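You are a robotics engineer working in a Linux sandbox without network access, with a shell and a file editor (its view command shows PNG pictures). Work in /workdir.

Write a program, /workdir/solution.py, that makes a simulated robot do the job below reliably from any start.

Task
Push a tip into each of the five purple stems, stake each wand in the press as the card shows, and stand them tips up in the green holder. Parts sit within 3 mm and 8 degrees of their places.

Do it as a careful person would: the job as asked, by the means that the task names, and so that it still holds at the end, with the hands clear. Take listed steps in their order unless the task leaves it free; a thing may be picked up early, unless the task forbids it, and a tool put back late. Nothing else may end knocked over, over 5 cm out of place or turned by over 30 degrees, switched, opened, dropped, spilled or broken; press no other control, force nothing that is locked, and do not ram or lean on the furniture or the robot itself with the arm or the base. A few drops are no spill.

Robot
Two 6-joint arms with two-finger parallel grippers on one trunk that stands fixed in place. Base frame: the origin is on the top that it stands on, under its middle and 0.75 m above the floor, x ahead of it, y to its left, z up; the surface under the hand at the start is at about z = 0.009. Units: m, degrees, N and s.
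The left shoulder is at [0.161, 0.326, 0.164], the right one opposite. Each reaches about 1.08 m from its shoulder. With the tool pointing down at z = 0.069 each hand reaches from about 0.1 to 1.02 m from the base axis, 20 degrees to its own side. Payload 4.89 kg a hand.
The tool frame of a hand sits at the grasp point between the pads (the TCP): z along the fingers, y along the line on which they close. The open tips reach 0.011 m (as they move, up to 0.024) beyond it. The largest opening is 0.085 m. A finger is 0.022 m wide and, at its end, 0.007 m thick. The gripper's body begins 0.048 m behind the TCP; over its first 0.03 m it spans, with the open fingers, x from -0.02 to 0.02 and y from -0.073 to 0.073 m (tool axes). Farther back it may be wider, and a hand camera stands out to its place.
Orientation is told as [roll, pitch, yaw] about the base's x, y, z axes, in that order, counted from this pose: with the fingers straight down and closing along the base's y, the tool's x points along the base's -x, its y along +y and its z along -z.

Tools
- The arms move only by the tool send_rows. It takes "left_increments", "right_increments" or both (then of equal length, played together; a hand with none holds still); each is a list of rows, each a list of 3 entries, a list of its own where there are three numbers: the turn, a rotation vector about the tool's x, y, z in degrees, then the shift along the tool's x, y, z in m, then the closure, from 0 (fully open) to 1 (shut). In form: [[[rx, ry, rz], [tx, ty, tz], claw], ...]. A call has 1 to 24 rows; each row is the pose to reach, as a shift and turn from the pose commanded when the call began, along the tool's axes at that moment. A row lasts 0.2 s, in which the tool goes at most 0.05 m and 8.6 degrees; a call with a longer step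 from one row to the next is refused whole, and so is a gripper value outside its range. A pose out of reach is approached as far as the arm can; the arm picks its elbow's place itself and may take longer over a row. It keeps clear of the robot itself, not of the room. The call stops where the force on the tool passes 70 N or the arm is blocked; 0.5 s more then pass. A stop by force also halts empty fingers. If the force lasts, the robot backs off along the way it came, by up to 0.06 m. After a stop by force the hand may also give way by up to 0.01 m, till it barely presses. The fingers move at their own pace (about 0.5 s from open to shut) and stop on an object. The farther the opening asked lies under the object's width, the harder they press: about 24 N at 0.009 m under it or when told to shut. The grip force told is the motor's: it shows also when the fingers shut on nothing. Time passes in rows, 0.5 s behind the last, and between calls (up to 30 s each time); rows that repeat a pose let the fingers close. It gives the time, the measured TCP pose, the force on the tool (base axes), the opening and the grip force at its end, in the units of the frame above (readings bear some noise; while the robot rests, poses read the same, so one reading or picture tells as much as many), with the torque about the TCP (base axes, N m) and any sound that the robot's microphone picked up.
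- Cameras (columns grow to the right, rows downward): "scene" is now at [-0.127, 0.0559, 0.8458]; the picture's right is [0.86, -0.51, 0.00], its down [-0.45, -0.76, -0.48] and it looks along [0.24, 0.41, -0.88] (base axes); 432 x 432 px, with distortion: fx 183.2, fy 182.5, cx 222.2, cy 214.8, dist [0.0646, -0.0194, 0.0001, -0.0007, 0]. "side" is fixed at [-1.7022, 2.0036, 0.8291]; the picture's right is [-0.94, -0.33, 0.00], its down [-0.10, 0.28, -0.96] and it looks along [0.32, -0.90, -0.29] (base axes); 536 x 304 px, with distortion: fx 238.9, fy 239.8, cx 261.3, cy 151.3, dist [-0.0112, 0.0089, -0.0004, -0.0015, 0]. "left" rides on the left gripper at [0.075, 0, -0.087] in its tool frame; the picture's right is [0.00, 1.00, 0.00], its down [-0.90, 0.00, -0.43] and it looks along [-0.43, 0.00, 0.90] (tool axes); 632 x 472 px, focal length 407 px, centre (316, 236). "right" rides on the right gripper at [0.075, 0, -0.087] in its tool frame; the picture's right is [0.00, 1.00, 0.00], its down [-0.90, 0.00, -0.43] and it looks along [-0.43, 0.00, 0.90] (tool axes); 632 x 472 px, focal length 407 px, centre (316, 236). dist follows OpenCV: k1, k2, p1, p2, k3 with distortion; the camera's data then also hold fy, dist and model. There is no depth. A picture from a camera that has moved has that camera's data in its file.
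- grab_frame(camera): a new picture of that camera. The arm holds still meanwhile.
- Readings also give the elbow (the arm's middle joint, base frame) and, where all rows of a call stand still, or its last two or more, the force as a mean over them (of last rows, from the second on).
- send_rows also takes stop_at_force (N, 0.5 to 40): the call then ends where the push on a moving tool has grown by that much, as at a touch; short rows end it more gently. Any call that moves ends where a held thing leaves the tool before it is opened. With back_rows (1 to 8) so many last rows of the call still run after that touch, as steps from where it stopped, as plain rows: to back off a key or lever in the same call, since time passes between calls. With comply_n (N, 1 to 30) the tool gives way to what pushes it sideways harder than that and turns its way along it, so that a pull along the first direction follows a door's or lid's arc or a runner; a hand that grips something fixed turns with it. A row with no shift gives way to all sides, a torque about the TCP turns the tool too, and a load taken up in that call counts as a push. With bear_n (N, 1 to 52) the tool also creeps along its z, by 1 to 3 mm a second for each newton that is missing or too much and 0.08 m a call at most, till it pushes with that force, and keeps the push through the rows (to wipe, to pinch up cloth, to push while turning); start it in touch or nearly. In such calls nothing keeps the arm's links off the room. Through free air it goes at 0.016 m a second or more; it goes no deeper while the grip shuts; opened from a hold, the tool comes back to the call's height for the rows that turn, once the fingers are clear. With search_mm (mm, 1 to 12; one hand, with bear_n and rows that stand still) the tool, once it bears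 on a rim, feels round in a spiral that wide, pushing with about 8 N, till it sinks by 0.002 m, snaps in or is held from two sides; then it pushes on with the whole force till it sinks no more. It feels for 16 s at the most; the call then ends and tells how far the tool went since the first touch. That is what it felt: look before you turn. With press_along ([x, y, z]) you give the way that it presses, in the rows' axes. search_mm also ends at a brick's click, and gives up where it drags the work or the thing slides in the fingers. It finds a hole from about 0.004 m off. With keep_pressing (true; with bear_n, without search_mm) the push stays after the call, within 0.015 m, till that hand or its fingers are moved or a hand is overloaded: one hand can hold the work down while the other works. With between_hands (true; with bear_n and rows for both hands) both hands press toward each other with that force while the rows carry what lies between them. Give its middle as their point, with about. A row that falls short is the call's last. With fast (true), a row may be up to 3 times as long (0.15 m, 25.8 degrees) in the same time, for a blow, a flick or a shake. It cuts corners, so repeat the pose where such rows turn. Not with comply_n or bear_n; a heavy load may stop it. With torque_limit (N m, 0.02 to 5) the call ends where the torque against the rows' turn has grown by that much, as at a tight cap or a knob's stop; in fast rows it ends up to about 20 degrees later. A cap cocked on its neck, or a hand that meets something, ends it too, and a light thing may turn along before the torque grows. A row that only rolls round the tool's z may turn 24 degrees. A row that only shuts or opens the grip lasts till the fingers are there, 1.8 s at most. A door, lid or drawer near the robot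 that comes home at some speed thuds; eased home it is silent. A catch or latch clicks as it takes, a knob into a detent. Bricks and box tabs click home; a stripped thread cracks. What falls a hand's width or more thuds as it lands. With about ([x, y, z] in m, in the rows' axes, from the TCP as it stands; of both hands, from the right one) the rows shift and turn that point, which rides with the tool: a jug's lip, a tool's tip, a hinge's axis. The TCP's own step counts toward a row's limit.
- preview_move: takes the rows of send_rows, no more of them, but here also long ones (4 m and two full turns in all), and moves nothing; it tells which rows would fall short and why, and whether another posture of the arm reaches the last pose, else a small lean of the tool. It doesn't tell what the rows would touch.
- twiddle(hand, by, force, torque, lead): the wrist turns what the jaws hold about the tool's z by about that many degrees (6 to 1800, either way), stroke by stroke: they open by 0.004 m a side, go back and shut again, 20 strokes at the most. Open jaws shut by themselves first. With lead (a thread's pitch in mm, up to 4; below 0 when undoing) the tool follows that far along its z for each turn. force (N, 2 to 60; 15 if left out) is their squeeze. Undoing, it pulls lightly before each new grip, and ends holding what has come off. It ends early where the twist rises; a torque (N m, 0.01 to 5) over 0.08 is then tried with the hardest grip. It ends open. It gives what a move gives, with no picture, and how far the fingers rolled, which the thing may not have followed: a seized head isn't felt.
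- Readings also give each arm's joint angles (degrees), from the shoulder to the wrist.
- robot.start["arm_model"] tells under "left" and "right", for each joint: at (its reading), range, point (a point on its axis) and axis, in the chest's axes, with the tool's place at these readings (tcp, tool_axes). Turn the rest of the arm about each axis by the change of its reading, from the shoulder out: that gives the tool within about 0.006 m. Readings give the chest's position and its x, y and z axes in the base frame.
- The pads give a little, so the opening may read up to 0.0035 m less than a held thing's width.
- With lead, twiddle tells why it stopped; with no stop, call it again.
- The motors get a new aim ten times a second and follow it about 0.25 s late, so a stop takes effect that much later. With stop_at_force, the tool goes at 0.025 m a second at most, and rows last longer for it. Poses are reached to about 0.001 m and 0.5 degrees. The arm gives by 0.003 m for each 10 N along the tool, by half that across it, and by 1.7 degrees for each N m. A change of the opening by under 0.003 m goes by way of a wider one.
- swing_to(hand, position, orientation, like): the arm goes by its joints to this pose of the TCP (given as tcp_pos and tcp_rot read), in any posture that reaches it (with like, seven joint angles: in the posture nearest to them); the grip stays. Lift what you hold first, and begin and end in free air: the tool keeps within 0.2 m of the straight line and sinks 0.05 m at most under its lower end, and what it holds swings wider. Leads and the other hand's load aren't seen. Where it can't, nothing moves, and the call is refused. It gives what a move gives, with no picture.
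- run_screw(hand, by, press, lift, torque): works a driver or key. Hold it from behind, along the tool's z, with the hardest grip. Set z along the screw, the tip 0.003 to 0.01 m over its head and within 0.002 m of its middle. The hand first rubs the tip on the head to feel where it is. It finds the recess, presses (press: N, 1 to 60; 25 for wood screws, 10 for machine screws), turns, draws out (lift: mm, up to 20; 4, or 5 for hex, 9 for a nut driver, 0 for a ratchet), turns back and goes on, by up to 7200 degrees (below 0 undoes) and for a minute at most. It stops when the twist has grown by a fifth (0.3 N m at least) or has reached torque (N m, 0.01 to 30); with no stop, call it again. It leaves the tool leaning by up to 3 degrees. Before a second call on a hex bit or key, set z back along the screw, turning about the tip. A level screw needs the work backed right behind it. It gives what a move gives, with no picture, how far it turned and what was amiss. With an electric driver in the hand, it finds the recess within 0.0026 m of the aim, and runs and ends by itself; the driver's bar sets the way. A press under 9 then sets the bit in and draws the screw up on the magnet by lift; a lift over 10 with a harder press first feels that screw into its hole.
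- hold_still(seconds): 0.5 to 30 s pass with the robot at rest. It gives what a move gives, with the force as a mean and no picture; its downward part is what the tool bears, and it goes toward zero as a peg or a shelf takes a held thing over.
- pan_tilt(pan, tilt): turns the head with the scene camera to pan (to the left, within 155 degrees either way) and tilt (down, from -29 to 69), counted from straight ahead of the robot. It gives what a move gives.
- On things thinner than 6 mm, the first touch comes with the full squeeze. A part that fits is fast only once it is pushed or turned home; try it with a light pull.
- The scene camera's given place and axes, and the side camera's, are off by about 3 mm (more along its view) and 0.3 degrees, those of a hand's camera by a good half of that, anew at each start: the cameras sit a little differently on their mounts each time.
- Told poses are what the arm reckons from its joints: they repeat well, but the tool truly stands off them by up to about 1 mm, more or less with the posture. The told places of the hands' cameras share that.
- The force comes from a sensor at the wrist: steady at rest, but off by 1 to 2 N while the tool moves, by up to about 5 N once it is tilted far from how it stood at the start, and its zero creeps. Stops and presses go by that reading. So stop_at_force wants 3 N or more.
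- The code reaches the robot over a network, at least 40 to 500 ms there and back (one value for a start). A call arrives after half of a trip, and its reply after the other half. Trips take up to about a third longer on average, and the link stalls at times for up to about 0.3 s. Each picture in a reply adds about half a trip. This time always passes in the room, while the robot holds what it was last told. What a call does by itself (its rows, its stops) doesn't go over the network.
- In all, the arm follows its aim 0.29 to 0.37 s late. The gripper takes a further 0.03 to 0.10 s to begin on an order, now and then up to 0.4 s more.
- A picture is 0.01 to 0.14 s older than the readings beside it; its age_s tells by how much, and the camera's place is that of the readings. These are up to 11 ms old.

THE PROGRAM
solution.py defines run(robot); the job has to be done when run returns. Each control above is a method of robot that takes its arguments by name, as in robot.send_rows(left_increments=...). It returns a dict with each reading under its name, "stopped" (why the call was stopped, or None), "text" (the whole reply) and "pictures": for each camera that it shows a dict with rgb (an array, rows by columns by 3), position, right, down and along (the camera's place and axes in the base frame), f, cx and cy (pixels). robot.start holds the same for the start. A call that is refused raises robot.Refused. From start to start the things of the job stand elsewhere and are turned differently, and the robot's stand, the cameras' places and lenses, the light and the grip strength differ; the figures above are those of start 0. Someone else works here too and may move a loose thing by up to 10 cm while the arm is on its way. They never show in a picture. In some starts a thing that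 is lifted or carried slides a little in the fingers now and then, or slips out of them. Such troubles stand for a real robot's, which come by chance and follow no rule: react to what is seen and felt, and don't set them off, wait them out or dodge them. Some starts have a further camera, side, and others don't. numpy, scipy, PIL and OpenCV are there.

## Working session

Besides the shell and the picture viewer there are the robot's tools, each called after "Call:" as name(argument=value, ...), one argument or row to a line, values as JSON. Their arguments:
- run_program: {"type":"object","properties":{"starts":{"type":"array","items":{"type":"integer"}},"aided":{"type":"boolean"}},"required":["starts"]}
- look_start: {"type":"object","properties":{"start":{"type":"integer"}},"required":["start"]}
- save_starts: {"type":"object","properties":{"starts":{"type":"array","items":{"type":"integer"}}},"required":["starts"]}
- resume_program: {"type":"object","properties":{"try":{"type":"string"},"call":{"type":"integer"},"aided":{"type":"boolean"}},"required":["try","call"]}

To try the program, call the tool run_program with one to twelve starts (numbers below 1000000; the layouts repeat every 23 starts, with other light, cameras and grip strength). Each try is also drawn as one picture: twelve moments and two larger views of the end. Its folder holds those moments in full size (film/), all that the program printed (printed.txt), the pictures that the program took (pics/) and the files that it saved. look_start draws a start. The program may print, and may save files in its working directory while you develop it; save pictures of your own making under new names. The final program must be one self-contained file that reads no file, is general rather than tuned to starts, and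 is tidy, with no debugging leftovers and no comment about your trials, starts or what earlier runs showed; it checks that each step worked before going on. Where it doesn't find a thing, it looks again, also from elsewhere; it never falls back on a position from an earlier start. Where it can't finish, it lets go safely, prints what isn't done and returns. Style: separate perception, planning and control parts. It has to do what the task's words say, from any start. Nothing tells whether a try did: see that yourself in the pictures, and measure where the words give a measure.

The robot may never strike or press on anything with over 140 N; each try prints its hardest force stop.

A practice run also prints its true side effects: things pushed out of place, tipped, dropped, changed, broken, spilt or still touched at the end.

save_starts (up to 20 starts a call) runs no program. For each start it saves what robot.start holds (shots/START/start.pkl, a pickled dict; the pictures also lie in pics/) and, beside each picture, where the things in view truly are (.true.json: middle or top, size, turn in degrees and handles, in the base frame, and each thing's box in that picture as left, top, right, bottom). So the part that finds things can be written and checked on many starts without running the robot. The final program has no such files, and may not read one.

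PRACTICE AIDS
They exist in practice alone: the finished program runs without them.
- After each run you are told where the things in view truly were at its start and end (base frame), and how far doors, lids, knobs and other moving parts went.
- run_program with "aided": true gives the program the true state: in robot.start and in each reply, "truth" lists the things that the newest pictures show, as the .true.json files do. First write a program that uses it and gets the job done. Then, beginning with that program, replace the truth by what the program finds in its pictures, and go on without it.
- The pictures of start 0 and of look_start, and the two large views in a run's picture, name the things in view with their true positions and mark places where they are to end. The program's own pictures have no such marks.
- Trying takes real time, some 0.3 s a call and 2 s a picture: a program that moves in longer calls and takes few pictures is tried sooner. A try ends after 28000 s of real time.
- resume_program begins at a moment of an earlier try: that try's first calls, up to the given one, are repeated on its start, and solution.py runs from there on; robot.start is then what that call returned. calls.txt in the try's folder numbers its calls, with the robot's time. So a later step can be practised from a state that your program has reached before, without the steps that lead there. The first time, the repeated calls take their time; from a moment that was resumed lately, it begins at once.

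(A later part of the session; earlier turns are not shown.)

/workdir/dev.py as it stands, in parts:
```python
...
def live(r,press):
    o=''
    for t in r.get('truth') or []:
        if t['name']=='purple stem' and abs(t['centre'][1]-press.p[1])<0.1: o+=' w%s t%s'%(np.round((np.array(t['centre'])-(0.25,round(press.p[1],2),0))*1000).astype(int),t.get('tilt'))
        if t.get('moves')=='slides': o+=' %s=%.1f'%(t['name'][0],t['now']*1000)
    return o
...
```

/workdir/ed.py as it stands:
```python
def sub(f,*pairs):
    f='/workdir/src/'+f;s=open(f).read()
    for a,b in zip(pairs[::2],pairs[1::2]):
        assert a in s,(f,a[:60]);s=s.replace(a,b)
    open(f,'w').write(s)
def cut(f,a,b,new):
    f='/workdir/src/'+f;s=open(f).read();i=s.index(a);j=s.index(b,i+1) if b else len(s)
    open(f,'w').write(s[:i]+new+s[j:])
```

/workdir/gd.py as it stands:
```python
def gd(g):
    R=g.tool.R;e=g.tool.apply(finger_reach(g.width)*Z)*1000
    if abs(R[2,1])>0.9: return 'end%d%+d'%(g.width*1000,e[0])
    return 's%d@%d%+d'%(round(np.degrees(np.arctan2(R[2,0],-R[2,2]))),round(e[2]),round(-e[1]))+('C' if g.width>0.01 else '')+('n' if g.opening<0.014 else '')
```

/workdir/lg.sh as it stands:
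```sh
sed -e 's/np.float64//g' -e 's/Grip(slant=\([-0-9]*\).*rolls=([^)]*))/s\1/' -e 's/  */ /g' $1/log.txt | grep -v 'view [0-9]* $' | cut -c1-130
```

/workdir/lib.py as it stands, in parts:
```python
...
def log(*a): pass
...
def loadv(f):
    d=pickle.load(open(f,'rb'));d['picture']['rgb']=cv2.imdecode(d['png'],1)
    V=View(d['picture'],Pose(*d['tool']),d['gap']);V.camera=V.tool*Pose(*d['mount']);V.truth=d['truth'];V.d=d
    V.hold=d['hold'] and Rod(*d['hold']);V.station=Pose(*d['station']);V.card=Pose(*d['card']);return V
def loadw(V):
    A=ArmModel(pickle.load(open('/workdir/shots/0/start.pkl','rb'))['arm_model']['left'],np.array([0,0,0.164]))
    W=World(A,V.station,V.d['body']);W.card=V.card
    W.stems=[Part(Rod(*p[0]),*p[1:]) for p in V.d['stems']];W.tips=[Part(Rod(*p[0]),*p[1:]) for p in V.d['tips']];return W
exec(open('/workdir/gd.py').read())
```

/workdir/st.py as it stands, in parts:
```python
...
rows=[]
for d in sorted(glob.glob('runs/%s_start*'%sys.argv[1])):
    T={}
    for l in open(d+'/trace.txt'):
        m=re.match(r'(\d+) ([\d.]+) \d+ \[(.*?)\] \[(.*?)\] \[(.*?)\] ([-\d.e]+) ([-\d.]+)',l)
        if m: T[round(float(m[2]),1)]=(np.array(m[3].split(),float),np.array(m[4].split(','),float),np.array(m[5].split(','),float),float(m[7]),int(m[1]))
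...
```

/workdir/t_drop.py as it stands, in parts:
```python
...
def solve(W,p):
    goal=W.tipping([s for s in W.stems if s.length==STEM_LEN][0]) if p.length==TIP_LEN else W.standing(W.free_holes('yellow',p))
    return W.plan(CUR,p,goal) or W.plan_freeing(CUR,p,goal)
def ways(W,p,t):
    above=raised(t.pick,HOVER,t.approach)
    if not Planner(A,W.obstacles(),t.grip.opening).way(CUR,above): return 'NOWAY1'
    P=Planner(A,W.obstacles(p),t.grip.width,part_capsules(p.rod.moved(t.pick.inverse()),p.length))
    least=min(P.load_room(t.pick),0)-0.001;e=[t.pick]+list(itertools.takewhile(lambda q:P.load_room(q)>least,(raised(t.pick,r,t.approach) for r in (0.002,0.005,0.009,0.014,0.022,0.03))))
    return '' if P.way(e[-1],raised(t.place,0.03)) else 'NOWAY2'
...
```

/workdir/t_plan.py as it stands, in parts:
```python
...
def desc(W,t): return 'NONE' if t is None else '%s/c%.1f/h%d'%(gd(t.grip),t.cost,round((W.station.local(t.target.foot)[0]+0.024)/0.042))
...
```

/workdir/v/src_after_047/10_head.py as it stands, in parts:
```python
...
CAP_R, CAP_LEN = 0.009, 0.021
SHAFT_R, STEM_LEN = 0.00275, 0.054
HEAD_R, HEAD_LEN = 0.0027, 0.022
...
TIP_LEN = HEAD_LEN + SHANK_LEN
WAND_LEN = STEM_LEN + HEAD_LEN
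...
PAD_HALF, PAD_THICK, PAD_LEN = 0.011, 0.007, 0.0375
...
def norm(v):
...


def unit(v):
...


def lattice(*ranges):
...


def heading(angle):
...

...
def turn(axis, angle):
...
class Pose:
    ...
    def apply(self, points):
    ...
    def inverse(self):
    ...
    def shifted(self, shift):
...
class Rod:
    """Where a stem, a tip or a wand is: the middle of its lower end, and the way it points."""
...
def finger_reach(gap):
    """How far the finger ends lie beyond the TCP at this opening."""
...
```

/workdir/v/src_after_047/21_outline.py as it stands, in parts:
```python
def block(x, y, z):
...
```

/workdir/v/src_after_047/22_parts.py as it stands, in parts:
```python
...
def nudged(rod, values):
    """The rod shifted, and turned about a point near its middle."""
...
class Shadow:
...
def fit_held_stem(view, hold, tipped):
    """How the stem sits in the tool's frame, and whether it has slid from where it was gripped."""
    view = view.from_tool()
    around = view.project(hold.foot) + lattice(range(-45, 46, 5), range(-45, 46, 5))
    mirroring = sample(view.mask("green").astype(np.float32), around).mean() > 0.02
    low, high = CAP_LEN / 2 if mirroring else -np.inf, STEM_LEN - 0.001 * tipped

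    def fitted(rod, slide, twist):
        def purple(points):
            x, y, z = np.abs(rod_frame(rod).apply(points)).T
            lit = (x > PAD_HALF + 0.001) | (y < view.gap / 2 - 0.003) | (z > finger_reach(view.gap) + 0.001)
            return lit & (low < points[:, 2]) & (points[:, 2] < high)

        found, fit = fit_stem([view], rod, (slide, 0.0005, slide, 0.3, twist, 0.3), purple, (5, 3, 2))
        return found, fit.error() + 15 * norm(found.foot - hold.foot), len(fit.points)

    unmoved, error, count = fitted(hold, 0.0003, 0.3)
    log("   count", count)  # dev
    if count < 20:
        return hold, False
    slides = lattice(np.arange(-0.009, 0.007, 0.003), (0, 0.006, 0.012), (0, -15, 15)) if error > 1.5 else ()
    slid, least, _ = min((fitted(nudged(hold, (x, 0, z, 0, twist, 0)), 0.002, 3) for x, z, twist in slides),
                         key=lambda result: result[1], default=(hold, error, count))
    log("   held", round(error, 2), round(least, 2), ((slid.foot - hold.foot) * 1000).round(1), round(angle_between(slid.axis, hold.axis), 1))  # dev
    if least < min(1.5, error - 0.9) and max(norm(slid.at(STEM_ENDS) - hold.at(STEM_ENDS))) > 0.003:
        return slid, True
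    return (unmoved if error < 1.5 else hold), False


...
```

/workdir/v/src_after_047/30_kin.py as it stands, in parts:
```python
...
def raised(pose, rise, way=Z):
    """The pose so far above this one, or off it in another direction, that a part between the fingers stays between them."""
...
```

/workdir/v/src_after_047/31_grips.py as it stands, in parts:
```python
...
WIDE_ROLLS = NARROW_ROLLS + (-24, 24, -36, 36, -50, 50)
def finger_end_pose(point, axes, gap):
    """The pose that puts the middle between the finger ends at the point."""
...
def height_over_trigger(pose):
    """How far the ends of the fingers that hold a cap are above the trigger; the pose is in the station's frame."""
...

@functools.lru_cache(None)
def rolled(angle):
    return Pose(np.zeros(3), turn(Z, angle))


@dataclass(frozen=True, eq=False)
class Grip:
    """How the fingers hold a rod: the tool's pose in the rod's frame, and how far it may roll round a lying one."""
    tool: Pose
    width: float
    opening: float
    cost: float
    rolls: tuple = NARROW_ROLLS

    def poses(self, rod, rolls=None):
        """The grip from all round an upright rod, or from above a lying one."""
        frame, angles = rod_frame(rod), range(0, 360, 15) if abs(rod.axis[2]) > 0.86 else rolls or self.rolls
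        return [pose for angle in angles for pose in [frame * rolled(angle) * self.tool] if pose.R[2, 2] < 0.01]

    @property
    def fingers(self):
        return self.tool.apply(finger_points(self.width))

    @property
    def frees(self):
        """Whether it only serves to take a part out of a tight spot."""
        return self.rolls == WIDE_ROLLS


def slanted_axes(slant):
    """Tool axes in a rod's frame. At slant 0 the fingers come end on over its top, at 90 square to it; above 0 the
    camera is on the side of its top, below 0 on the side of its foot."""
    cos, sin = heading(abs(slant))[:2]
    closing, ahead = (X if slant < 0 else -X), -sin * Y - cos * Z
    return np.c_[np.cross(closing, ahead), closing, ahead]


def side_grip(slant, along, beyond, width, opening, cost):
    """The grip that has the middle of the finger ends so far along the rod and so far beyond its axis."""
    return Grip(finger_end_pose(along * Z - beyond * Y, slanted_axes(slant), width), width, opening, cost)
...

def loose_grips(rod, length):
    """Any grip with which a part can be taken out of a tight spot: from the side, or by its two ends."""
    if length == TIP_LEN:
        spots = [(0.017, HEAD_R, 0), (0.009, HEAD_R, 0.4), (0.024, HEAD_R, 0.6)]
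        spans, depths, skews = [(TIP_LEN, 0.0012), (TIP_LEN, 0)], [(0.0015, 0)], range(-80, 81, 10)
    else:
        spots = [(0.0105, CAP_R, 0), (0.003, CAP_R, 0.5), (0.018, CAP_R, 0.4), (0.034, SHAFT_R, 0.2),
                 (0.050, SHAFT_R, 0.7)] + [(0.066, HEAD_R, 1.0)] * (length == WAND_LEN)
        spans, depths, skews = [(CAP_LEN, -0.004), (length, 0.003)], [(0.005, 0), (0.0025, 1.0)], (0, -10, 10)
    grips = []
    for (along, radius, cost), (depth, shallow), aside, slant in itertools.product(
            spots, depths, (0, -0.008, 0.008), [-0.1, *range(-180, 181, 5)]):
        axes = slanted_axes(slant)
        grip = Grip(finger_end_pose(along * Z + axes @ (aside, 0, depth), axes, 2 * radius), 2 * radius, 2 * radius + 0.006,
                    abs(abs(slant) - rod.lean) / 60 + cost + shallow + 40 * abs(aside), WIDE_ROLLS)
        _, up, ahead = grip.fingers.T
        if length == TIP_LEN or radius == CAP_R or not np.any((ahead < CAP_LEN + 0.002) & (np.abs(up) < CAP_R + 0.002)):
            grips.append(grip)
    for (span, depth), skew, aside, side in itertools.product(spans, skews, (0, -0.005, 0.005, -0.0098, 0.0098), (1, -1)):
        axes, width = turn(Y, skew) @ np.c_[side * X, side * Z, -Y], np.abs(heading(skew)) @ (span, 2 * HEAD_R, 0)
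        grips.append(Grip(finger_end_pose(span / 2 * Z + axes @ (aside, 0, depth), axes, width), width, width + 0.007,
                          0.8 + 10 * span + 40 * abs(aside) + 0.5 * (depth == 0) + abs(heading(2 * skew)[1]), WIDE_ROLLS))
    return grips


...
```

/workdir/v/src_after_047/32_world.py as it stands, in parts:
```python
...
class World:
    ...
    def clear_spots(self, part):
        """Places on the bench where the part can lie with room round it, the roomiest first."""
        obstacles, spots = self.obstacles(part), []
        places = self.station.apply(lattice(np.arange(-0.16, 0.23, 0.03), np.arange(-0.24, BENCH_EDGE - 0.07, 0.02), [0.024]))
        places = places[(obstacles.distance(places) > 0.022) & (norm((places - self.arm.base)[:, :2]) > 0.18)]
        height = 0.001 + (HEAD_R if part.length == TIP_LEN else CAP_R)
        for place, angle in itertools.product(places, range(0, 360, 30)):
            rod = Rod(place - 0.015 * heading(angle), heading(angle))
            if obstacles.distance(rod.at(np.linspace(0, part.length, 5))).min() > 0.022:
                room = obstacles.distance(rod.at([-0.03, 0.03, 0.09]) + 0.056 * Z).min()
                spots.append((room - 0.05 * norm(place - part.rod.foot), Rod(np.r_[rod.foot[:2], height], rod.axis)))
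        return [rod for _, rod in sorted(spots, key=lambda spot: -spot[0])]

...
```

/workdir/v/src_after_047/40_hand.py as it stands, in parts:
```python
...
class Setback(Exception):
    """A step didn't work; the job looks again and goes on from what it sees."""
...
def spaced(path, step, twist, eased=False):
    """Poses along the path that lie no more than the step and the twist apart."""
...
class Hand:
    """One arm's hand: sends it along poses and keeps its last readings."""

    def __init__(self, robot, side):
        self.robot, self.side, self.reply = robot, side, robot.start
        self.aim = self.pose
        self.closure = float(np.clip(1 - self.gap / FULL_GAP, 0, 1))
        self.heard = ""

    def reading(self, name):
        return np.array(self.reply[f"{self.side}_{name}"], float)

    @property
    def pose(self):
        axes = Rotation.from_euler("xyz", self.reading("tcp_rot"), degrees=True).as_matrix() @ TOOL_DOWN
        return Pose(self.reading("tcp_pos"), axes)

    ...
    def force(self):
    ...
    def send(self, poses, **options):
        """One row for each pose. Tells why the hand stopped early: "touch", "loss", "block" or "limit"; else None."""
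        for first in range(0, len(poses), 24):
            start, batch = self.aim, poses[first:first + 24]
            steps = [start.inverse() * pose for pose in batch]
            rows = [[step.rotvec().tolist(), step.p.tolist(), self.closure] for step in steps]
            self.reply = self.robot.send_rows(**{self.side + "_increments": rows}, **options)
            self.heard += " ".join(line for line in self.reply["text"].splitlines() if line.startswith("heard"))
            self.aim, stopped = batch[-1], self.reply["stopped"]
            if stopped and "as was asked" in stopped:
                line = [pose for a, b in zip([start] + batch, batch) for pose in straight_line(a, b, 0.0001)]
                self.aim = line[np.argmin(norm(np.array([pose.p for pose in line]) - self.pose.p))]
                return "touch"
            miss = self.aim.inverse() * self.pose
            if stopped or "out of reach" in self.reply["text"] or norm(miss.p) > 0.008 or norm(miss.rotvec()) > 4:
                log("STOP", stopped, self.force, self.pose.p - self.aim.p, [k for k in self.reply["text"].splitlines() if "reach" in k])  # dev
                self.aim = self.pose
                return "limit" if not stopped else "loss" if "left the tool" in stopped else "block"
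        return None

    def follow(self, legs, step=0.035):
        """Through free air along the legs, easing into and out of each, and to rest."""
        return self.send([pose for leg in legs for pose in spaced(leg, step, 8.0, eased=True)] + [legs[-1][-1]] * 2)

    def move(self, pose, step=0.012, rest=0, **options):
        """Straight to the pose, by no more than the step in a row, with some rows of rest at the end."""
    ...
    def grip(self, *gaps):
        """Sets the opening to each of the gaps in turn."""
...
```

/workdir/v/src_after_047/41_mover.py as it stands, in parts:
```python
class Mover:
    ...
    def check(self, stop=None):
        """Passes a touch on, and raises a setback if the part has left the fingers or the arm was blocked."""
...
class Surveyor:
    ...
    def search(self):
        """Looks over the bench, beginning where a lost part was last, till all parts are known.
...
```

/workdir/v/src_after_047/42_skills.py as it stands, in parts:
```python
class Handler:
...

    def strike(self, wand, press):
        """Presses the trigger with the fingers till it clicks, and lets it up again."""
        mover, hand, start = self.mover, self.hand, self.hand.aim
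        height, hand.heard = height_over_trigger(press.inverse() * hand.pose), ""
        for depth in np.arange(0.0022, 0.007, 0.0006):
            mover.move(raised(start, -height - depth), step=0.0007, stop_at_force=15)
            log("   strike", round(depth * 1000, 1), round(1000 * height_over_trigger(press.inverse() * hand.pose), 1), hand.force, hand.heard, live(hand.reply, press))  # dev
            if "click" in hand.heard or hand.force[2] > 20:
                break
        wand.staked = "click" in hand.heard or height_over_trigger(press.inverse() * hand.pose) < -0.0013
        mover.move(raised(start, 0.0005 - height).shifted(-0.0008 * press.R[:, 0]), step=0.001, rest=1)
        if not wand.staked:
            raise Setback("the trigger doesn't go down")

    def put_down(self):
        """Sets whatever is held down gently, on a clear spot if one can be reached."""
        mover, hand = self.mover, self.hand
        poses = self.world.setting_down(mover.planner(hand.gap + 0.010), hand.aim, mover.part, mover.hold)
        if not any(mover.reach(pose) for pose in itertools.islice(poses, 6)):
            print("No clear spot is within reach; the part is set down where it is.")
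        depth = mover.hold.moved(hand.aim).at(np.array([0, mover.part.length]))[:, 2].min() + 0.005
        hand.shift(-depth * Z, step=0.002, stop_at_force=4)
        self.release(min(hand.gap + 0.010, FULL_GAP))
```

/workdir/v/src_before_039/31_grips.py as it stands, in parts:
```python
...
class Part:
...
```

```bash
cd /workdir && ./lg.sh runs/047_start28 | grep -v "stem?\|tip?\|ends\|count\|refit\|shift" | awk '$1>570' | cut -c1-125 | head -190
```

```text
 572.2 line [ 0.16 -0.43 0.54]
 574.8 down False [ 0.9 -0.17 0.26] [-0.6 0.5 0.1]
 578.2 pick [0.06 0.286 0.011] [0. 0. 1.] s70@21+7C -> [-0.053 0.015 0.054] 1.19
 591.9 gap 0.0175 [ 0.07 0.43 -0.32] 39.8
 598.9 THUD
 598.9 STOP stopped in row 21 (left hand): the held thing left the tool; the commanded pose is now the measured one [-1.2 0.8
 598.9 PRINT Setback: the part slipped out of the fingers.
 620.7 pick [ 0.024 0.179 -0. ] [0. 0. 1.] s-40@57-3n -> [-0.167 0.153 0.01 ] 3.07
 668.3 gap 0.0053 [0.04 1.28 0.25] 37.6
 707.5 pick [-0.165 0.155 0.008] [ 0.48 -0.88 0. ] s-45@36-1 -> [0.144 0.285 0.012] 0.95
 721.7 gap 0.0053 [-0.46 -0.23 1.69] 38.2
 733.8 view 317 TRUE held off [ 0.3 -0.5 -2.6] tilt 1/1 SLIDE
 733.8 held 0.72 0.72 [0. 0. 0.] 0.0
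 736.0 line [ 2.2 -3.37 0.82]
 738.0 line [ 0.78 -0.42 0.32]
 740.0 line [-0.52 0.38 0.12]
 742.0 line [ 0.05 -0.04 0.22]
 743.8 down True [ 0.35 -0.22 6.57] [ 0. -0.8 1.1]
 745.8 line [ 2.69 -2.74 -0.58]
 747.8 line [-0.26 -1.27 0.12]
 749.8 line [ 0.72 -0.02 0.02]
 751.8 line [-0.38 -0.32 0.02]
 753.4 down True [0.97 0.49 7.11] [-1.3 -1.1 1.9]
 755.4 line [ 2.45 -2.74 -0.98]
 757.5 line [ 0.08 -1.02 0.32]
 759.5 line [ 0.28 0.28 -0.48]
 761.1 down True [0.03 1.18 7.61] [-0.7 -0.7 2.1]
 763.1 line [ 2.56 -3.47 -0.18]
 765.1 line [ 0.24 -0.02 0.22]
 766.7 down True [-1.1 0.77 7.81] [-0.7 -0.4 2.2]
 768.7 line [ 2.26 -3.37 0.12]
 770.7 line [ 0.56 -0.37 0.12]
 772.7 line [ 0.61 -0.34 0.02]
 774.7 line [-0.56 -0.02 -0.28]
 777.5 down False [-0.2 -1.03 -0.09] [-0.5 -0.3 1.4]
 781.0 pick [0.145 0.285 0.011] [0. 0. 1.] s70@21+7C -> [-0.053 0.015 0.054] 1.21
 798.0 gap 0.0185 [-0.08 2.02 0.58] 40.2
 810.2 view 353 TRUE held off [ 0.5 -1. 1.5] tilt 92/93
 810.2 held 0.65 0.65 [0. 0. 0.] 0.0
 812.9 view 355 TRUE held off [ 0.5 -1.1 1.1] tilt 92/93
 812.9 held 0.54 0.54 [0. 0. 0.] 0.0
 815.2 line [-1.52 -0.87 -1.21]
 817.2 line [ 0.58 0.23 -0.31]
 819.2 line [-0.42 -0.27 0.49]
 821.6 down False [ 0.22 -0.03 0.21] [0.1 0.2 0.1]
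 823.7 stop [-0.34 0.56 1.06] [-5.4 -0.6 1.7]
 825.5 strike 2.2 -0.6 [-5.2 0. 6.4] w[-23 15 46] t89 b=1.1 l=-0.0 r=-0.0
 826.5 strike 2.8 -1.0 [-5.6 0.5 7.2] w[-23 15 45] t89 b=1.5 l=4.8 r=4.8
 827.5 strike 3.4 -1.1 [-5.6 0.5 7.6] w[-23 15 45] t88 b=1.7 l=4.8 r=4.8
 828.5 strike 4.0 -1.9 [-5.6 0.4 9.8] heard: click w[-23 15 45] t88 b=2.4 l=4.8 r=4.8
 833.9 pick [-0.051 0.015 0.046] [1. 0.01 0. ] s55@15+1C -> [ 0.06 -0.285 0.015] 1.6
 842.2 gap 0.0175 [1.14 0.54 0.33] 39.9
 854.1 view 377 TRUE held off [ 0.6 -0.3 0.3] tilt 2/1
 854.1 held 1.49 1.49 [0. 0. 0.] 0.0
 856.4 line [-4.56 -1.86 1.84]
 858.4 line [-0.76 -0.26 0.64]
 860.4 line [-0.06 0.04 0.44]
 862.5 down True [-0.11 0.21 2.9 ] [-2.5 1.2 0. ]
 864.5 line [-4.22 -1.66 -0.36]
 866.5 line [-0.82 -0.46 0.04]
 868.5 line [ 0.08 -0.46 0.04]
 870.6 down True [0.6 0.55 3.3 ] [-2.4 -0.1 0.3]
 872.7 line [-4.46 -1.66 -0.36]
 874.6 line [-0.56 -0.36 -0.26]
 876.7 line [-0.46 0.04 0.24]
 878.7 down True [0.04 0.82 2.67] [-2.2 0.7 -0.7]
 880.7 line [-3.89 -1.56 -0.46]
 882.7 line [-1.19 -1.16 0.14]
 884.7 line [ 0.21 0.24 -0.26]
 886.9 down False [-1.14 0.46 -0.03] [-1.5 0.6 -0.5]
 890.3 pick [0.018 0.286 0.011] [0. 0. 1.] s70@21+7C -> [-0.053 0.015 0.054] 1.2
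 906.7 gap 0.0185 [-1.34 1.1 4.58] 39.3
 918.7 THUD
 918.7 STOP stopped in row 12 (left hand): the held thing left the tool; the commanded pose is now the measured one [-1.4 0.4
 918.7 PRINT Setback: the part slipped out of the fingers.
1086.2 pick [0.19 0.136 0.009] [ 0.17 -0.99 0. ] end21+0 -> [-0.145 0.08 0.01 ] 1.9
1103.6 gap 0.0221 [-0.01 1.25 1.64] 39.8
1140.9 pick [-0.144 0.079 0.008] [-1. -0.09 0. ] s-45@36-1 -> [0.144 0.285 0.012] 1.22
1163.6 gap 0.0053 [ 0.26 -2.85 -0.55] 37.7
1178.5 view 494 TRUE held off [ 0.9 1. -0.9] tilt 2/0
1178.5 held 0.58 0.58 [0. 0. 0.] 0.0
1180.8 line [ 2.08 -1.27 -0.03]
1182.8 line [-0.02 0.23 -0.33]
1184.7 down True [0.14 0.02 6.66] [-1.5 -0.1 -0.3]
1186.7 line [ 1.52 -1.57 0.07]
1188.7 line [0.22 0.23 0.07]
1190.4 down True [0.62 0.47 6.76] [-1. -0.1 -0.2]
1192.4 line [ 1.78 -0.87 0.17]
1194.4 line [-0.04 -0.12 -0.33]
1196.2 down True [0.44 1.42 6.76] [-1.7 0.5 -0.1]
1198.2 line [ 1.75 -0.97 0.07]
1200.3 line [-0.05 -0.27 -0.23]
1202.0 down True [-1.11 1.03 6.99] [-1.7 -0.6 0. ]
1204.1 line [ 1.15 -1.37 0.27]
1206.1 PRINT Setback: the part slipped out of the fingers.
1207.0 STOP stopped in row 1 (left hand): the held thing left the tool; the commanded pose is now the measured one [-1.3 0. -
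1224.7 pick [0.137 0.257 0.008] [-0.05 -1. 0. ] s-90@10+5C -> [0.2 0.315 0.01 ] 0.77
1240.7 gap 0.0185 [ 0.35 -0.24 -0.33] 39.8
1269.5 pick [0.2 0.315 0.008] [-0. -1. 0.] s-45@36-1 -> [0.144 0.285 0.012] 1.12
1287.1 gap 0.0053 [-0.23 -0.26 0.56] 37.9
1294.9 view 546 TRUE held off [0.7 0.6 0.3] tilt 1/0
1294.9 held 0.6 0.6 [0. 0. 0.] 0.0
1297.1 line [-0.01 0.02 -0.03]
1298.9 down True [0.21 0.08 6.66] [-1.1 -0.6 0. ]
1300.9 line [-0.17 0.12 0.07]
1302.7 down True [1.31 0.48 6.56] [-1.5 -0.3 -0.2]
1304.7 line [-0.41 -0.38 -0.33]
1306.6 down True [0.31 1.58 6.76] [-0.8 -0.1 0. ]
1308.6 line [-0.55 0.32 -0.03]
1310.6 line [ 0.85 -0.38 0.07]
1312.6 line [-0.35 -0.18 -0.23]
1314.4 down True [-0.59 0.78 6.76] [-1.2 -0.5 0.1]
1316.5 line [-0.25 -0.38 0.17]
1318.0 down True [-0.89 -0.32 6.76] [-1. -0.3 -0.2]
1320.0 line [-0.41 -0.08 0.37]
1322.0 down True [ 0. -1.38 5.89] [-1.6 -1. -1. ]
1324.0 line [-0.27 -0.28 0.27]
1325.8 down True [ 1.41 -0.32 6.76] [-1.1 -0.4 0.1]
1327.8 line [ 0.29 -0.4 0.07]
1329.6 down True [1.11 2.08 6.76] [-0.7 -0.1 -0.5]
1331.6 line [-0.41 -0.5 0.17]
1333.6 line [ 0.39 0.4 -0.33]
1335.3 down True [-1.79 1.58 6.76] [-1.1 0. -0.4]
1337.3 line [-0.01 0.12 0.37]
1339.1 down True [-2.31 -0.11 6.79] [-0.9 -0.2 0.1]
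1341.1 line [-0.41 0.34 0.17]
1343.7 down False [-0.79 -2.12 0.46] [-1.3 0.3 -1. ]
1347.1 pick [0.144 0.285 0.011] [0. 0. 1.] s70@21+7C -> [-0.053 0.015 0.054] 1.22
1362.4 gap 0.018 [ 0.17 -0.06 0.28] 40.2
1367.4 STOP stopped in row 11 (left hand): the held thing left the tool; the commanded pose is now the measured one [-2.2 0.8
1367.4 PRINT Setback: the part slipped out of the fingers.
1394.9 pick [0.133 0.234 0.008] [-0.7 -0.72 0. ] s90@10+5C -> [0.2 0.315 0.01 ] 0.81
1409.9 gap 0.0185 [-0.71 1.97 0.14] 39.8
1445.8 pick [0.197 0.315 0.011] [ 0.09 -0.99 -0.11] s90@3+5C -> [0.2 0.315 0.01 ] 0.79
1458.9 gap 0.0185 [-1.86 2.16 -0.29] 39.8
1484.3 pick [0.198 0.314 0.01 ] [ 0.03 -0.99 -0.12] s-90@3+5C -> [0.2 0.315 0.01 ] 0.84
1498.6 gap 0.0185 [-1.73 2.31 -0.63] 40.0
1526.3 pick [0.198 0.312 0.01 ] [ 0.01 -0.99 -0.11] s90@3+5C -> [0.2 0.315 0.01 ] 1.09
1541.8 gap 0.0185 [-1.36 2.4 -0.47] 39.5
1570.8 pick [0.198 0.315 0.009] [ 0.03 -1. 0. ] s-45@36-1 -> [0.144 0.285 0.012] 0.95
1581.6 met [-1.1 2.8 0.5] [-0.6 -1.3 2.4]
1584.2 gap 0.0053 [-1.15 2.73 1.33] 37.5
1592.0 view 683 TRUE held off [0.6 0.4 0.4] tilt 1/1
1592.0 held 1.05 1.05 [0. 0. 0.] 0.0
1594.5 line [ 1.34 -1.73 -1.1 ]
1596.5 line [ 0.24 -1.03 -0.4 ]
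1598.5 line [-0.06 0.07 0.6 ]
1600.3 down True [-0.04 -0.47 5.53] [-0.8 -0.6 -1.4]
1602.3 line [ 1.18 -1.83 -0.4 ]
1604.3 line [ 0.08 -0.43 -0.1 ]
1606.2 down True [0.96 0.93 6.93] [-0.8 -0.4 -0.4]
1608.2 line [ 0.84 -1.13 0.1 ]
1610.2 line [ 0.74 -0.63 0.2 ]
1612.2 line [ 0.24 -0.03 0.2 ]
1614.0 down True [-0.24 1.23 6.73] [-1.1 -0.2 -0.5]
1616.0 line [ 1.3 -1.23 -0.2 ]
1618.0 line [ 0.3 -0.73 0.5 ]
1620.0 line [ 0.2 0.27 -0.3 ]
1621.9 down True [-1.34 0.23 6.83] [-1.3 -0.4 -0.3]
1623.9 line [ 1.9 -1.83 -0.3 ]
1625.9 line [ 0.3 -0.33 -0.1 ]
1627.8 down True [-0.76 -0.6 5.43] [-1. -0.7 -1.6]
1629.8 line [ 1.64 -1.33 -0.3 ]
1631.8 line [0.24 0.27 0.1 ]
1634.6 down False [-0.14 -1.17 0.03] [-1.3 -0.3 -1. ]
1638.0 pick [0.144 0.285 0.011] [0. 0. 1.] s70@21+7C -> [-0.053 0.015 0.054] 1.22
1653.5 gap 0.018 [-1.05 0.6 0.58] 40.1
1665.6 view 718 TRUE held off [ 0.5 -0.8 -0.6] tilt 93/93
1665.6 held 0.54 0.54 [0. 0. 0.] 0.0
1668.3 view 720 TRUE held off [ 0. -0.6 -0.1] tilt 93/93
1668.3 held 0.5 0.5 [0. 0. 0.] 0.0
1670.6 line [-2.26 1.87 -0.67]
1672.6 line [ 0.24 -0.33 -0.37]
1675.2 down False [ 0.06 0.33 -0.53] [-1.1 -0.1 0.1]
1677.2 stop [0.14 0.63 2.04] [-2.5 -0.4 0.7]
1678.4 stop [0.24 0.63 2.04] [-2.4 -0.3 0.2]
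1679.7 stop [0.41 0.73 1.8 ] [-5.8 -0.9 1.6]
1681.5 strike 2.2 -0.8 [-6.1 0.2 5.8] w[-23 15 46] t89 b=1.1 l=-0.0 r=-0.0
1682.5 strike 2.8 -1.2 [-6.5 -0.3 6.9] w[-23 15 45] t89 b=1.5 l=4.6 r=4.8
1683.5 strike 3.4 -1.3 [-6.4 0.2 7.5] w[-23 15 45] t88 b=1.7 l=4.6 r=4.8
1684.5 strike 4.0 -1.9 [-6.9 0.6 9.5] heard: click w[-23 15 45] t88 b=2.3 l=4.6 r=4.8
1689.9 pick [-0.05 0.018 0.046] [ 1. -0.04 0. ] s50@14+0C -> [ 0.102 -0.285 0.016] 1.63
1701.6 PRINT Setback: the fingers didn't get the part.
1731.2 pick [-0.056 0.016 0.045] [ 1. -0. 0.01] s50@14+0C -> [ 0.102 -0.285 0.016] 3.85
1746.9 gap 0.0185 [ 1.97 -0.87 0.05] 39.9
1756.7 view 762 TRUE held off [ 0.3 -0.1 -1. ] tilt 3/1
1759.0 line [-6.02 -1.39 0.9 ]
1761.0 line [-0.26 -0.26 2.49]
1762.6 down False [ 0.06 0.16 -0.38] [-0.5 -2. 1.7]
1766.0 pick [-0.024 0.285 0.011] [0. 0. 1.] s-15@36+1 -> [0.144 0.285 0.012] 0.74
```

```bash
cd /workdir && ./lg.sh runs/047_start31 | grep "strike\| stop " | cut -c1-110; ./lg.sh runs/047_start28 | grep -v "stem?\|tip?\|ends\|count" | awk '$1>2030' | cut -c1-125 | head -40; cat runs/047_*/log.txt | grep "strike.*click" | sed 's/.*b=//' | awk '{print $2,$3}' | sort | uniq -c
```

```text
 580.6 stop [ 0.21 -0.02 2.24] [-0.2 -0.3 0.7]
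 582.0 stop [0.61 0.73 2.14] [ 0. -1.2 0.5]
 583.3 stop [ 1.11 -0.12 2.04] [-1.8 -0.1 1. ]
 584.6 stop [ 1.48 -0.02 2.09] [-4.7 -0.9 1.5]
 586.7 strike 2.2 -0.3 [-4.7 1. 7.2] w[-23 16 45] t88 b=1.5 l=4.2 r=5.6
 587.8 strike 2.8 -0.8 [-3.6 -2.5 9.9] heard: click w[-23 16 45] t88 b=2.3 l=4.1 r=5.7
 663.2 stop [0.38 0.15 1.58] [-1. -0.2 0. ]
 664.5 stop [0.65 0.2 1.63] [-4.4 0. 1.1]
 666.4 strike 2.2 -0.3 [-5.2 1.2 7. ] w[-23 16 46] t89 b=1.1 l=-0.0 r=-0.0
 667.5 strike 2.8 -1.0 [-5.5 0.5 8.1] heard: click w[-23 15 45] t88 b=2.0 l=4.3 r=5.4
 740.8 stop [ 0.65 -0.39 1.87] [-2.4 0.9 3. ]
 742.1 stop [ 0.99 -0.28 1.68] [-5.6 0.4 3.5]
 744.2 strike 2.2 -0.5 [-5.1 0.7 7.8] heard: click w[-23 15 45] t88 b=1.9 l=5.2 r=4.4
 816.2 stop [ 0.42 -0.55 2.11] [-2. 1.2 1.1]
 817.5 stop [ 0.52 -0.25 1.91] [-3. 0.1 1.3]
 818.9 stop [ 0.7 -0.15 1.96] [-5. 0.2 2.1]
 821.2 strike 2.2 -0.0 [-7.4 -2.1 7.9] heard: click w[-23 15 45] t88 b=1.9 l=4.8 r=4.7
 900.7 stop [0.79 0.34 2.09] [-1.7 0.4 -0.1]
 902.0 stop [0.82 0.34 2.04] [-1.8 0.5 -0.2]
 903.3 stop [1.24 0.34 2. ] [-5.3 0.4 0.8]
 905.4 strike 2.2 -0.5 [-6.1 -0.1 6.4] w[-23 15 45] t89 b=1.3 l=4.4 r=5.3
 906.5 strike 2.8 -0.6 [-5.8 0.2 6.8] w[-23 15 45] t89 b=1.4 l=4.4 r=5.2
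 907.6 strike 3.4 -1.0 [-5.8 -0.2 8.9] heard: click w[-23 15 45] t88 b=2.0 l=4.5 r=5.2
2039.9 refit [ 0.51 -0.92 0. ] [0.96 0.94 1. ] 45
2045.0 gap 0.0185 [-0.54 3.72 2.38] 39.8
2057.1 view 879 TRUE held off [-0.3 -0.4 -0.4] tilt 92/92
2057.1 held 0.54 0.54 [0. 0. 0.] 0.0
2057.1 shift press [0.02 0.44 0. ] 1.0
2059.8 view 881 TRUE held off [-0.7 -1. -0.6] tilt 92/92
2059.8 held 0.55 0.55 [0. 0. 0.] 0.0
2062.1 line [-1.49 -1.58 -0.78]
2064.1 line [ 0.34 -0.63 0.26]
2066.1 line [-0.06 0.37 0.66]
2068.6 down True [ 0.16 -0.27 1.64] [-1. -0.4 0.7]
2070.6 line [-1.45 -1.83 -0.04]
2072.7 line [0.25 0.47 0.26]
2075.1 down True [-0.04 -0.87 1.74] [-1.1 -0.2 0.9]
2077.1 line [-1.36 -1.43 -0.33]
2079.1 line [ 0.14 -0.43 0.66]
2081.8 down True [0.12 0.73 1.19] [-1.6 -0.7 1.1]
2083.8 stop [-0.01 0.88 0.15] [-2.5 0.2 2.8]
2085.0 stop [0.29 0.88 0.15] [-3.1 0.5 2.6]
2086.2 stop [0.96 0.68 0.11] [-5.1 0.3 3.3]
2088.9 strike 2.2 3.0 [-4.4 -0.4 2.1] heard: click w[-23 16 45] t87 b=2.4 l=4.0 r=5.4
2095.0 refit [ 0.41 -0.38 0. ] [0.92 0.87 1. ] 105
2095.0 pick [-0.05 0.015 0.046] [1. 0.01 0. ] s50@14+0C -> [ 0.144 -0.285 0.016] 1.64
2098.1 refit [0.05 0.05 0. ] [0.72 0.54 1. ] 96
2103.1 gap 0.018 [ 1.91 2.05 -0.54] 39.7
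2119.9 STOP None [-0.7 -1.8 2. ] [ 0.00680735 0.00503167 -0.00108462] []
2122.9 view 910 TRUE held off [ 1.1 -0.7 -1.7] tilt 5/0 SLIDE
2122.9 shift green [-0. 0.11 0. ] 0.61
2125.2 line [ 0.01 0.11 -0.22]
2127.2 down True [ 0.72 -0.52 3.44] [-0.1 -2.8 1.5]
2129.2 line [-0.26 0.31 -0.72]
2131.4 down False [ 1.29 0.19 -0.26] [-0.9 -2.7 2.1]
2134.8 refit [-0.73 0.35 0. ] [1. 1. 1.] 26
2149.5 PRINT All five wands are staked and stand in the green holder.
      1 l=4.0 r=5.4
      1 l=4.1 r=5.7
      2 l=4.3 r=5.1
      1 l=4.3 r=5.4
      3 l=4.4 r=5.0
      2 l=4.5 r=4.9
      2 l=4.5 r=5.0
      2 l=4.5 r=5.1
      1 l=4.5 r=5.2
      3 l=4.6 r=4.8
      1 l=4.6 r=5.0
      1 l=4.7 r=4.7
      1 l=4.7 r=4.8
      2 l=4.7 r=4.9
      5 l=4.8 r=4.6
      3 l=4.8 r=4.7
      3 l=4.8 r=4.8
      4 l=4.9 r=4.5
      1 l=4.9 r=4.8
      1 l=5.0 r=4.4
      1 l=5.0 r=4.5
      5 l=5.0 r=4.6
      1 l=5.0 r=4.8
      2 l=5.1 r=4.3
      1 l=5.1 r=4.4
      1 l=5.2 r=4.3
      1 l=5.2 r=4.4
      1 l=5.3 r=4.1
      2 l=5.4 r=4.1
      2 l=5.4 r=4.2
      1 l=5.4 r=4.4
      1 l=5.5 r=3.9
      1 l=5.5 r=4.2
```

```bash
cd /workdir && cat > slips.py <<'E'
from lib import *
import sys
for d in sorted(glob.glob('runs/%s_start*'%sys.argv[1])):
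    L=open(d+'/log.txt').read().splitlines();T=[l for l in open(d+'/trace.txt') if 'left the tool' in l]
    y0=float(re.search(r'calibrated \[ ?\S+ +(\S+)',' '.join(L))[1])-0.285
    for i,l in enumerate(L):
        if 'slipped out' in l:
            t=float(l.split()[0]);tr=min(T,key=lambda x:abs(float(x.split()[1])-t)) if T else None
            p=np.array(re.search(r'\[(.*?)\]',tr)[1].split(),float)-(250,y0*1000,0) if tr else 0
            b=[x for x in L[:i] if ' pick ' in x][-1];a=([x for x in L[i:] if ' pick ' in x]+['0 pick none'])[0]
            f=lambda x:re.sub(r' +',' ',x.split('pick')[1].split('->')[0])
            print(d[9:],int(t),f(b),'| hand',np.round(p),'|',f(a),'+%ds'%(float(a.split()[0])-t))
E
python3 slips.py '04[67]'; ls v | head -50
```

```text
start10 105  [0.036 0.209 0. ] [0. 0. 1.] s15@36+1  | hand [ 16. 230. 164.] |  [-0.038 0.398 0. ] [0. 0. 1.] s0@36+0  +193s
start16 250  [0.218 0.377 0. ] [0. 0. 1.] s0@36+0  | hand [129. 310.  98.] |  [0.108 0.21 0. ] [0. 0. 1.] s0@36+0  +15s
start21 127  [0.218 0.231 0.001] [0. 0. 1.] s0@36+0  | hand [218. 230.  90.] |  [-0.059 0.312 0.001] [0. 0. 1.] s0@36+0  +43s
start21 452  [0.143 0.286 0.011] [0. 0. 1.] s70@21+7C  | hand [107. 147. 148.] |  [0.113 0.227 0.009] [ 0.44 -0.9 0. ] s-115@20+1C  +15s
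start22 315  [0.06 0.355 0.014] [0. 0. 1.] s0@13+0  | hand [ 60. 286. 122.] |  [0.102 0.355 0.014] [0. 0. 1.] s0@13+0  +21s
start25 239  [0.109 0.395 0.009] [0.03 1. 0. ] s-45@36-1  | hand [ 97. 419.  88.] |  [0.118 0.4 0.009] [ 0.9 -0.44 0. ] end21+0  +19s
start25 375  [0.017 0.384 0. ] [0. 0. 1.] s15@36+1  | hand [ 34. 360. 114.] |  [0.022 0.387 0.009] [0.9 0.44 0. ] s-45@36-1  +15s
start25 1098  [0.144 0.286 0.011] [0. 0. 1.] s70@21+7C  | hand [111. 189. 134.] |  [0.16 0.213 0.009] [ 1. -0.09 0. ] s-90@34+5n  +22s
start25 1198  [0.201 0.225 0.009] [-0.01 1. 0. ] s-55@36+0  | hand [154. 268.  84.] |  [0.14 0.293 0.03 ] [-0.19 0.98 -0.09] s70@21+7C  +16s
start28 598  [0.06 0.286 0.011] [0. 0. 1.] s70@21+7C  | hand [ 30. 188. 154.] |  [ 0.024 0.179 -0. ] [0. 0. 1.] s-40@57-3n  +21s
start28 918  [0.018 0.286 0.011] [0. 0. 1.] s70@21+7C  | hand [ 39.   9. 257.] |  [0.19 0.136 0.009] [ 0.17 -0.99 0. ] end21+0  +167s
start28 1206  [-0.144 0.079 0.008] [-1. -0.09 0. ] s-45@36-1  | hand [150. 300.  77.] |  [0.137 0.257 0.008] [-0.05 -1. 0. ] s-90@10+5C  +18s
start28 1367  [0.144 0.285 0.011] [0. 0. 1.] s70@21+7C  | hand [142. 256. 134.] |  [0.133 0.234 0.008] [-0.7 -0.72 0. ] s90@10+5C  +27s
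start28 1851  [-0.131 0.138 -0. ] [0. 0. 1.] s66@20+6C  | hand [-64.  57. 113.] |  [-0.106 0.148 0.008] [0.82 0.57 0. ] s-90@3+2C  +18s
start28 1902  [-0.106 0.148 0.008] [0.82 0.57 0. ] s-90@3+2C  | hand [-119.   91.  128.] |  [-0.087 0.108 0.008] [ 0.63 -0.77 0.1 ] end21-5  +29s
start32 63  [-0.07 0.354 0.009] [-1. 0.02 0. ] s-45@36-1  | hand [-77. 327. 108.] |  [0.198 0.36 0. ] [0. 0. 1.] s0@36+0  +14s
start32 221  [-0.092 0.268 0.009] [-0.65 0.76 0. ] s-45@36-1  | hand [-126.  308.   58.] |  [-0.096 0.273 0.009] [-0.62 0.78 0. ] s-45@36-1  +14s
start32 425  [0.06 0.355 0.014] [0. 0. 1.] s0@13+0  | hand [ 60. 354.  81.] |  [0.06 0.355 0.014] [0. 0. 1.] s0@13+0  +15s
a.png
b.png
c.png
held.pkl
m.png
m2.png
src_after_046
src_after_047
src_before_039
```

```bash
cd /workdir; python3 - <<'E'
from ed import *
sub('40_hand.py','''    """One arm's hand: sends it along poses and keeps its last readings."""

''','''    """One arm's hand: sends it along poses and keeps its last readings.

    Rows count from the commanded pose, which the robot doesn't tell and changes when it stops early. So aim is an
    estimate of it, and doubt the covariance of that estimate's shift and turn."""

    PLAY = np.diag([0.0005] * 3 + [np.radians(0.2)] * 3) ** 2

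''','''        self.aim = self.pose
        self.closure''','''        self.aim, self.doubt = self.pose, 0.1 * self.PLAY
        self.closure''',
'''            self.aim, stopped = batch[-1], self.reply["stopped"]
''','''            self.aim, stopped = batch[-1], self.reply["stopped"]
            lever = np.block([[np.eye(3), np.cross(self.aim.p - start.p, np.eye(3))], [np.zeros((3, 3)), np.eye(3)]])
            self.doubt = lever @ self.doubt @ lever.T
''','''                return "touch"
''','''                self.doubt[:3, :3] += self.PLAY[:3, :3]
                return "touch"
''','''                self.aim = self.pose
                return "limit"''','''                self.aim, self.doubt = self.pose, 16 * self.PLAY
                return "limit"''',
'''        return self.send([pose for leg in legs for pose in spaced(leg, step, 8.0, eased=True)] + [legs[-1][-1]] * 2)
''','''        stop = self.send([pose for leg in legs for pose in spaced(leg, step, 8.0, eased=True)] + [legs[-1][-1]] * 2)
        return stop or self.correct_aim()

    def correct_aim(self):
        """Draws the estimate toward the pose in which the hand has come to rest in free air."""
        pose, gain = self.pose, self.doubt @ np.linalg.inv(self.doubt + self.PLAY)
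        error = gain @ np.r_[pose.p - self.aim.p, Rotation.from_matrix(pose.R @ self.aim.R.T).as_rotvec()]
        log("   aim", ((pose.p - self.aim.p) * 1000).round(2), Rotation.from_matrix(pose.R @ self.aim.R.T).as_rotvec(degrees=True).round(2), (error[:3] * 1000).round(2))  # dev
        self.aim = Pose(self.aim.p + error[:3], Rotation.from_rotvec(error[3:]).as_matrix() @ self.aim.R)
        self.doubt -= gain @ self.doubt
''')
sub('22_parts.py','''    slides = lattice(np.arange(-0.009, 0.007, 0.003), (0, 0.006, 0.012), (0, -15, 15)) if error > 1.5 else ()
    slid, least, _ = min((fitted(nudged(hold, (x, 0, z, 0, twist, 0)), 0.002, 3) for x, z, twist in slides),
''','''    slides = lattice(np.arange(-0.009, 0.007, 0.003), (-0.004, 0, 0.006, 0.012)) if error > 1.5 else ()
    slid, least, _ = min((fitted(nudged(hold, (x, 0, z, 0, 0, 0)), 0.002, 2) for x, z in slides),
''')
sub('32_world.py','> 0.022) &','> 0.0238) &','.min() > 0.022:','.min() > 0.0238:')
cut('42_skills.py','    def strike(','    def put_down','''    def strike(self, wand, press):
        """Presses the trigger with the fingers till it clicks, and lets it up again."""
        mover, hand, start = self.mover, self.hand, self.hand.aim
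        height, hand.heard = height_over_trigger(press.inverse() * hand.pose), ""
        for depth in np.arange(0.0022, 0.007, 0.0006):
            stop = hand.move(raised(start, -height - depth), step=0.0007, stop_at_force=15)
            log("   strike", round(depth * 1000, 1), round(1000 * height_over_trigger(press.inverse() * hand.pose), 1), hand.force, hand.heard, live(hand.reply, press))  # dev
            wand.staked = "click" in hand.heard or height_over_trigger(press.inverse() * hand.pose) < -0.0013
            mover.check(stop)
            if "click" in hand.heard or hand.force[2] > 20:
                break
        mover.move(raised(start, 0.0005 - height).shifted(-0.0008 * press.R[:, 0]), step=0.001, rest=1)
        if not wand.staked:
            raise Setback("the trigger doesn't go down")

''')
E
cat > x.py <<'E'
from lib import *
import lib,sys
REC=[];lib.log=lambda *a: REC.append(a)
n=0
for d in sorted(glob.glob('runs/'+sys.argv[1])):
    for l in open(d+'/log.txt'):
        m=re.search(r'view (\d+) +TRUE held off \[(.*?)\]',l)
        if not m: continue
        V=loadv(d+'/v%03d.pkl'%int(m[1]));e=norm(np.array(m[2].split(),float))
        if V.d['length']==TIP_LEN: continue
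        REC.clear();r,s=fit_held_stem(V,V.hold,V.d['length']==WAND_LEN);n+=1
        if s or e>2.2: print(d[5:],m[1],m[2],s,*REC[-1][1:],flush=True)
print(n)
E
(python3 x.py '046_*' > p1.txt &  python3 x.py '047_*' > p2.txt; wait); cat p1.txt p2.txt
```

```text
046_start10 318 -0.8  1.5 -2.2 False 0.43 0.43 [0. 0. 0.] 0.0
046_start15 573 -0.3 -0.1  2.4 False 16
326
047_start21 418 1.1 0.5 3.5 True 2.5 0.68 [ 0.5 -0.4 -5.6] 0.9
047_start21 525 0.2 0.8 2.7 False 7
047_start22 80 -0.2 -0.1 -6.6 True 2.23 0.55 [ 2.6 -0.1  2.2] 0.6
047_start22 253 0.  0.1 2.7 True 2.41 0.56 [-1.5  0.  -2.8] 0.7
047_start28 317  0.3 -0.5 -2.6 False 0.72 0.72 [0. 0. 0.] 0.0
047_start28 779 -0.2  0.6 -8.6 True 2.33 0.34 [ 3.4 -0.9  4.4] 2.3
255
```

```bash
cd /workdir && python3 - <<'E'
from ed import *
cut('31_grips.py','def loose_grips','@dataclass(frozen=True, eq=False)\nclass Goal','''@functools.lru_cache(None)
def any_side_grips(length):
    """Pairs of a slant and a grip on any spot of a part. A skewed grip turns the part as the fingers close."""
    if length == TIP_LEN:
        spots, depths, skews = [(0.017, HEAD_R, 0), (0.009, HEAD_R, 0.4), (0.024, HEAD_R, 0.6)], [(0.0015, 0)], [0]
    else:
        spots = [(0.0105, CAP_R, 0), (0.003, CAP_R, 0.5), (0.018, CAP_R, 0.4), (0.034, SHAFT_R, 0.2),
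                 (0.050, SHAFT_R, 0.7)] + [(0.066, HEAD_R, 1.0)] * (length == WAND_LEN)
        depths, skews = [(0.005, 0), (0.0025, 1.0)], (0, -20, 20, -40, 40)
    marks, grips = np.linspace(0, length, 40), []
    radii = np.where((marks < CAP_LEN + 0.001) & (length != TIP_LEN), CAP_R, SHAFT_R)
    for (along, radius, cost), (depth, shallow), aside, skew, slant in itertools.product(
            spots, depths, (0, -0.008, 0.008), skews, [-0.1, *range(-180, 181, 5)]):
        axes = turn(Y, skew) @ slanted_axes(slant)
        end = along * Z + axes @ (aside, 0, depth)
        x, y, z = ((np.outer(marks, Z) - end) @ axes).T
        beyond = np.maximum(np.abs(x) - PAD_HALF - radii * norm(axes[:2, 0]), z - radii * norm(axes[:2, 2]))
        if radii[beyond < 0.001].max() < radius + 0.001 and not (skew and slant % 10):
            grips.append((slant, Grip(finger_end_pose(end, axes, 2 * radius), 2 * radius,
                                      round(2 * (np.abs(y) + radii)[beyond < 0.001].max() + 0.006, 3),
                                      cost + shallow + 40 * abs(aside) + abs(skew) ** 0.5 / 4, WIDE_ROLLS)))
    return grips


def loose_grips(rod, length):
    """Any grip with which a part can be taken out of a tight spot: from the side, or by its two ends."""
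    grips = [replace(grip, cost=grip.cost + abs(abs(slant) - rod.lean) / 60) for slant, grip in any_side_grips(length)]
    if length == TIP_LEN:
        spans, skews = [(TIP_LEN, 0.0012), (TIP_LEN, 0)], range(-80, 81, 10)
    else:
        spans, skews = [(CAP_LEN, -0.004), (length, 0.003)], (0, -10, 10)
    for (span, depth), skew, aside, side in itertools.product(spans, skews, (0, -0.005, 0.005, -0.0098, 0.0098), (1, -1)):
        axes, width = turn(Y, skew) @ np.c_[side * X, side * Z, -Y], np.abs(heading(skew)) @ (span, 2 * HEAD_R, 0)
        grips.append(Grip(finger_end_pose(span / 2 * Z + axes @ (aside, 0, depth), axes, width), width, width + 0.007,
                          0.8 + 10 * span + 40 * abs(aside) + 0.5 * (depth == 0) + abs(heading(2 * skew)[1]), WIDE_ROLLS))
    return grips


''')
E
cat > gd.py <<'E'
def gd(g):
    R=g.tool.R;e=g.tool.apply(finger_reach(g.width)*Z)*1000
    if abs(R[2,1])>0.9: return 'end%d%+d'%(g.width*1000,e[0])
    return 's%d@%d%+d'%(round(np.degrees(np.arctan2(R[2,0],-R[2,2]))),round(e[2]),round(-e[1]))+('C' if g.width>0.01 else '')+('n' if g.opening<0.014 else '')+('k%d' % round(np.degrees(np.arcsin(R[2,1]))) if abs(R[2,1])>0.01 else '')
E
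python3 - <<'E'
s=open('/workdir/dev.py').read();s=s[:s.index('def gd(')]+open('/workdir/gd.py').read();open('/workdir/dev.py','w').write(s)
E
cat > x.py <<'E'
from t_drop import *
V=loadv('runs/046_start10/v177.pkl');W=loadw(V);W.stems=[p for p in W.stems if not p.lost];p=Part(Rod(np.array([0.2881,0.7021,0.0086]),unit([0.09,-0.98,0.17])),STEM_LEN);W.stems.append(p)
t0=time.time();print(len(any_side_grips(STEM_LEN)),time.time()-t0);t=solve(W,p);print(desc(W,t),t and t.approach,t and ways(W,p,t),time.time()-t0)
E
(timeout 500 python3 x.py; timeout 400 python3 t_drop.py stem "[3,9,11]";timeout 300 python3 t_drop.py wand "[30,31,39]") > p1.txt 2>&1 & timeout 560 python3 t_drop.py wand "[1,4,11,24,29]" > p2.txt 2>&1; wait; cat p1.txt p2.txt
```

```text
5262 1.4405784606933594
NONE None None 13.554309368133545
stem 3 0.47 [ 30 125  19] [0.54 0.84 0.  ]  FREE s-35@43-5n/c4.6/h-3 SLANT  20s
stem 9 0.42 [  1 330   9] [ 0.87 -0.49  0.  ] LATE  NONE   14s
stem 11 0.07 [146 140   9] [-0.68  0.73  0.  ]  FREE end21-5/c2.5/h-3 SLANT  8s
wand 30 0.07 [-23 201   9] [ 0.67 -0.74  0.07] LATE  NONE   22s
wand 31 0.42 [  31 -172    9] [ 0.99 -0.13  0.  ]  FREE s-50@60-3k40/c6.0/h-3 SLANT  8s
wand 39 0.52 [ 33 192   9] [-0.54 -0.84  0.1 ] LATE  NONE   25s
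wand 1 0.42 [-17 -30  19] [-0.95 -0.31  0.  ]  FREE s70@65+2n/c5.3/h-3 SLANT  15s
wand 4 0.47 [  3 195   9] [ 1.  -0.1  0. ] LATE  NONE   34s
wand 11 0.07 [  19 -197    9] [ 0.95 -0.32  0.  ]  FREE s-80@65+5k40/c3.8/h-3   10s
wand 24 0.42 [ 3 65 19] [-0.91 -0.42  0.  ] LATE  NONE   20s
wand 29 0.52 [ -26 -205    9] [0.99 0.13 0.  ]   NONE   11s
```

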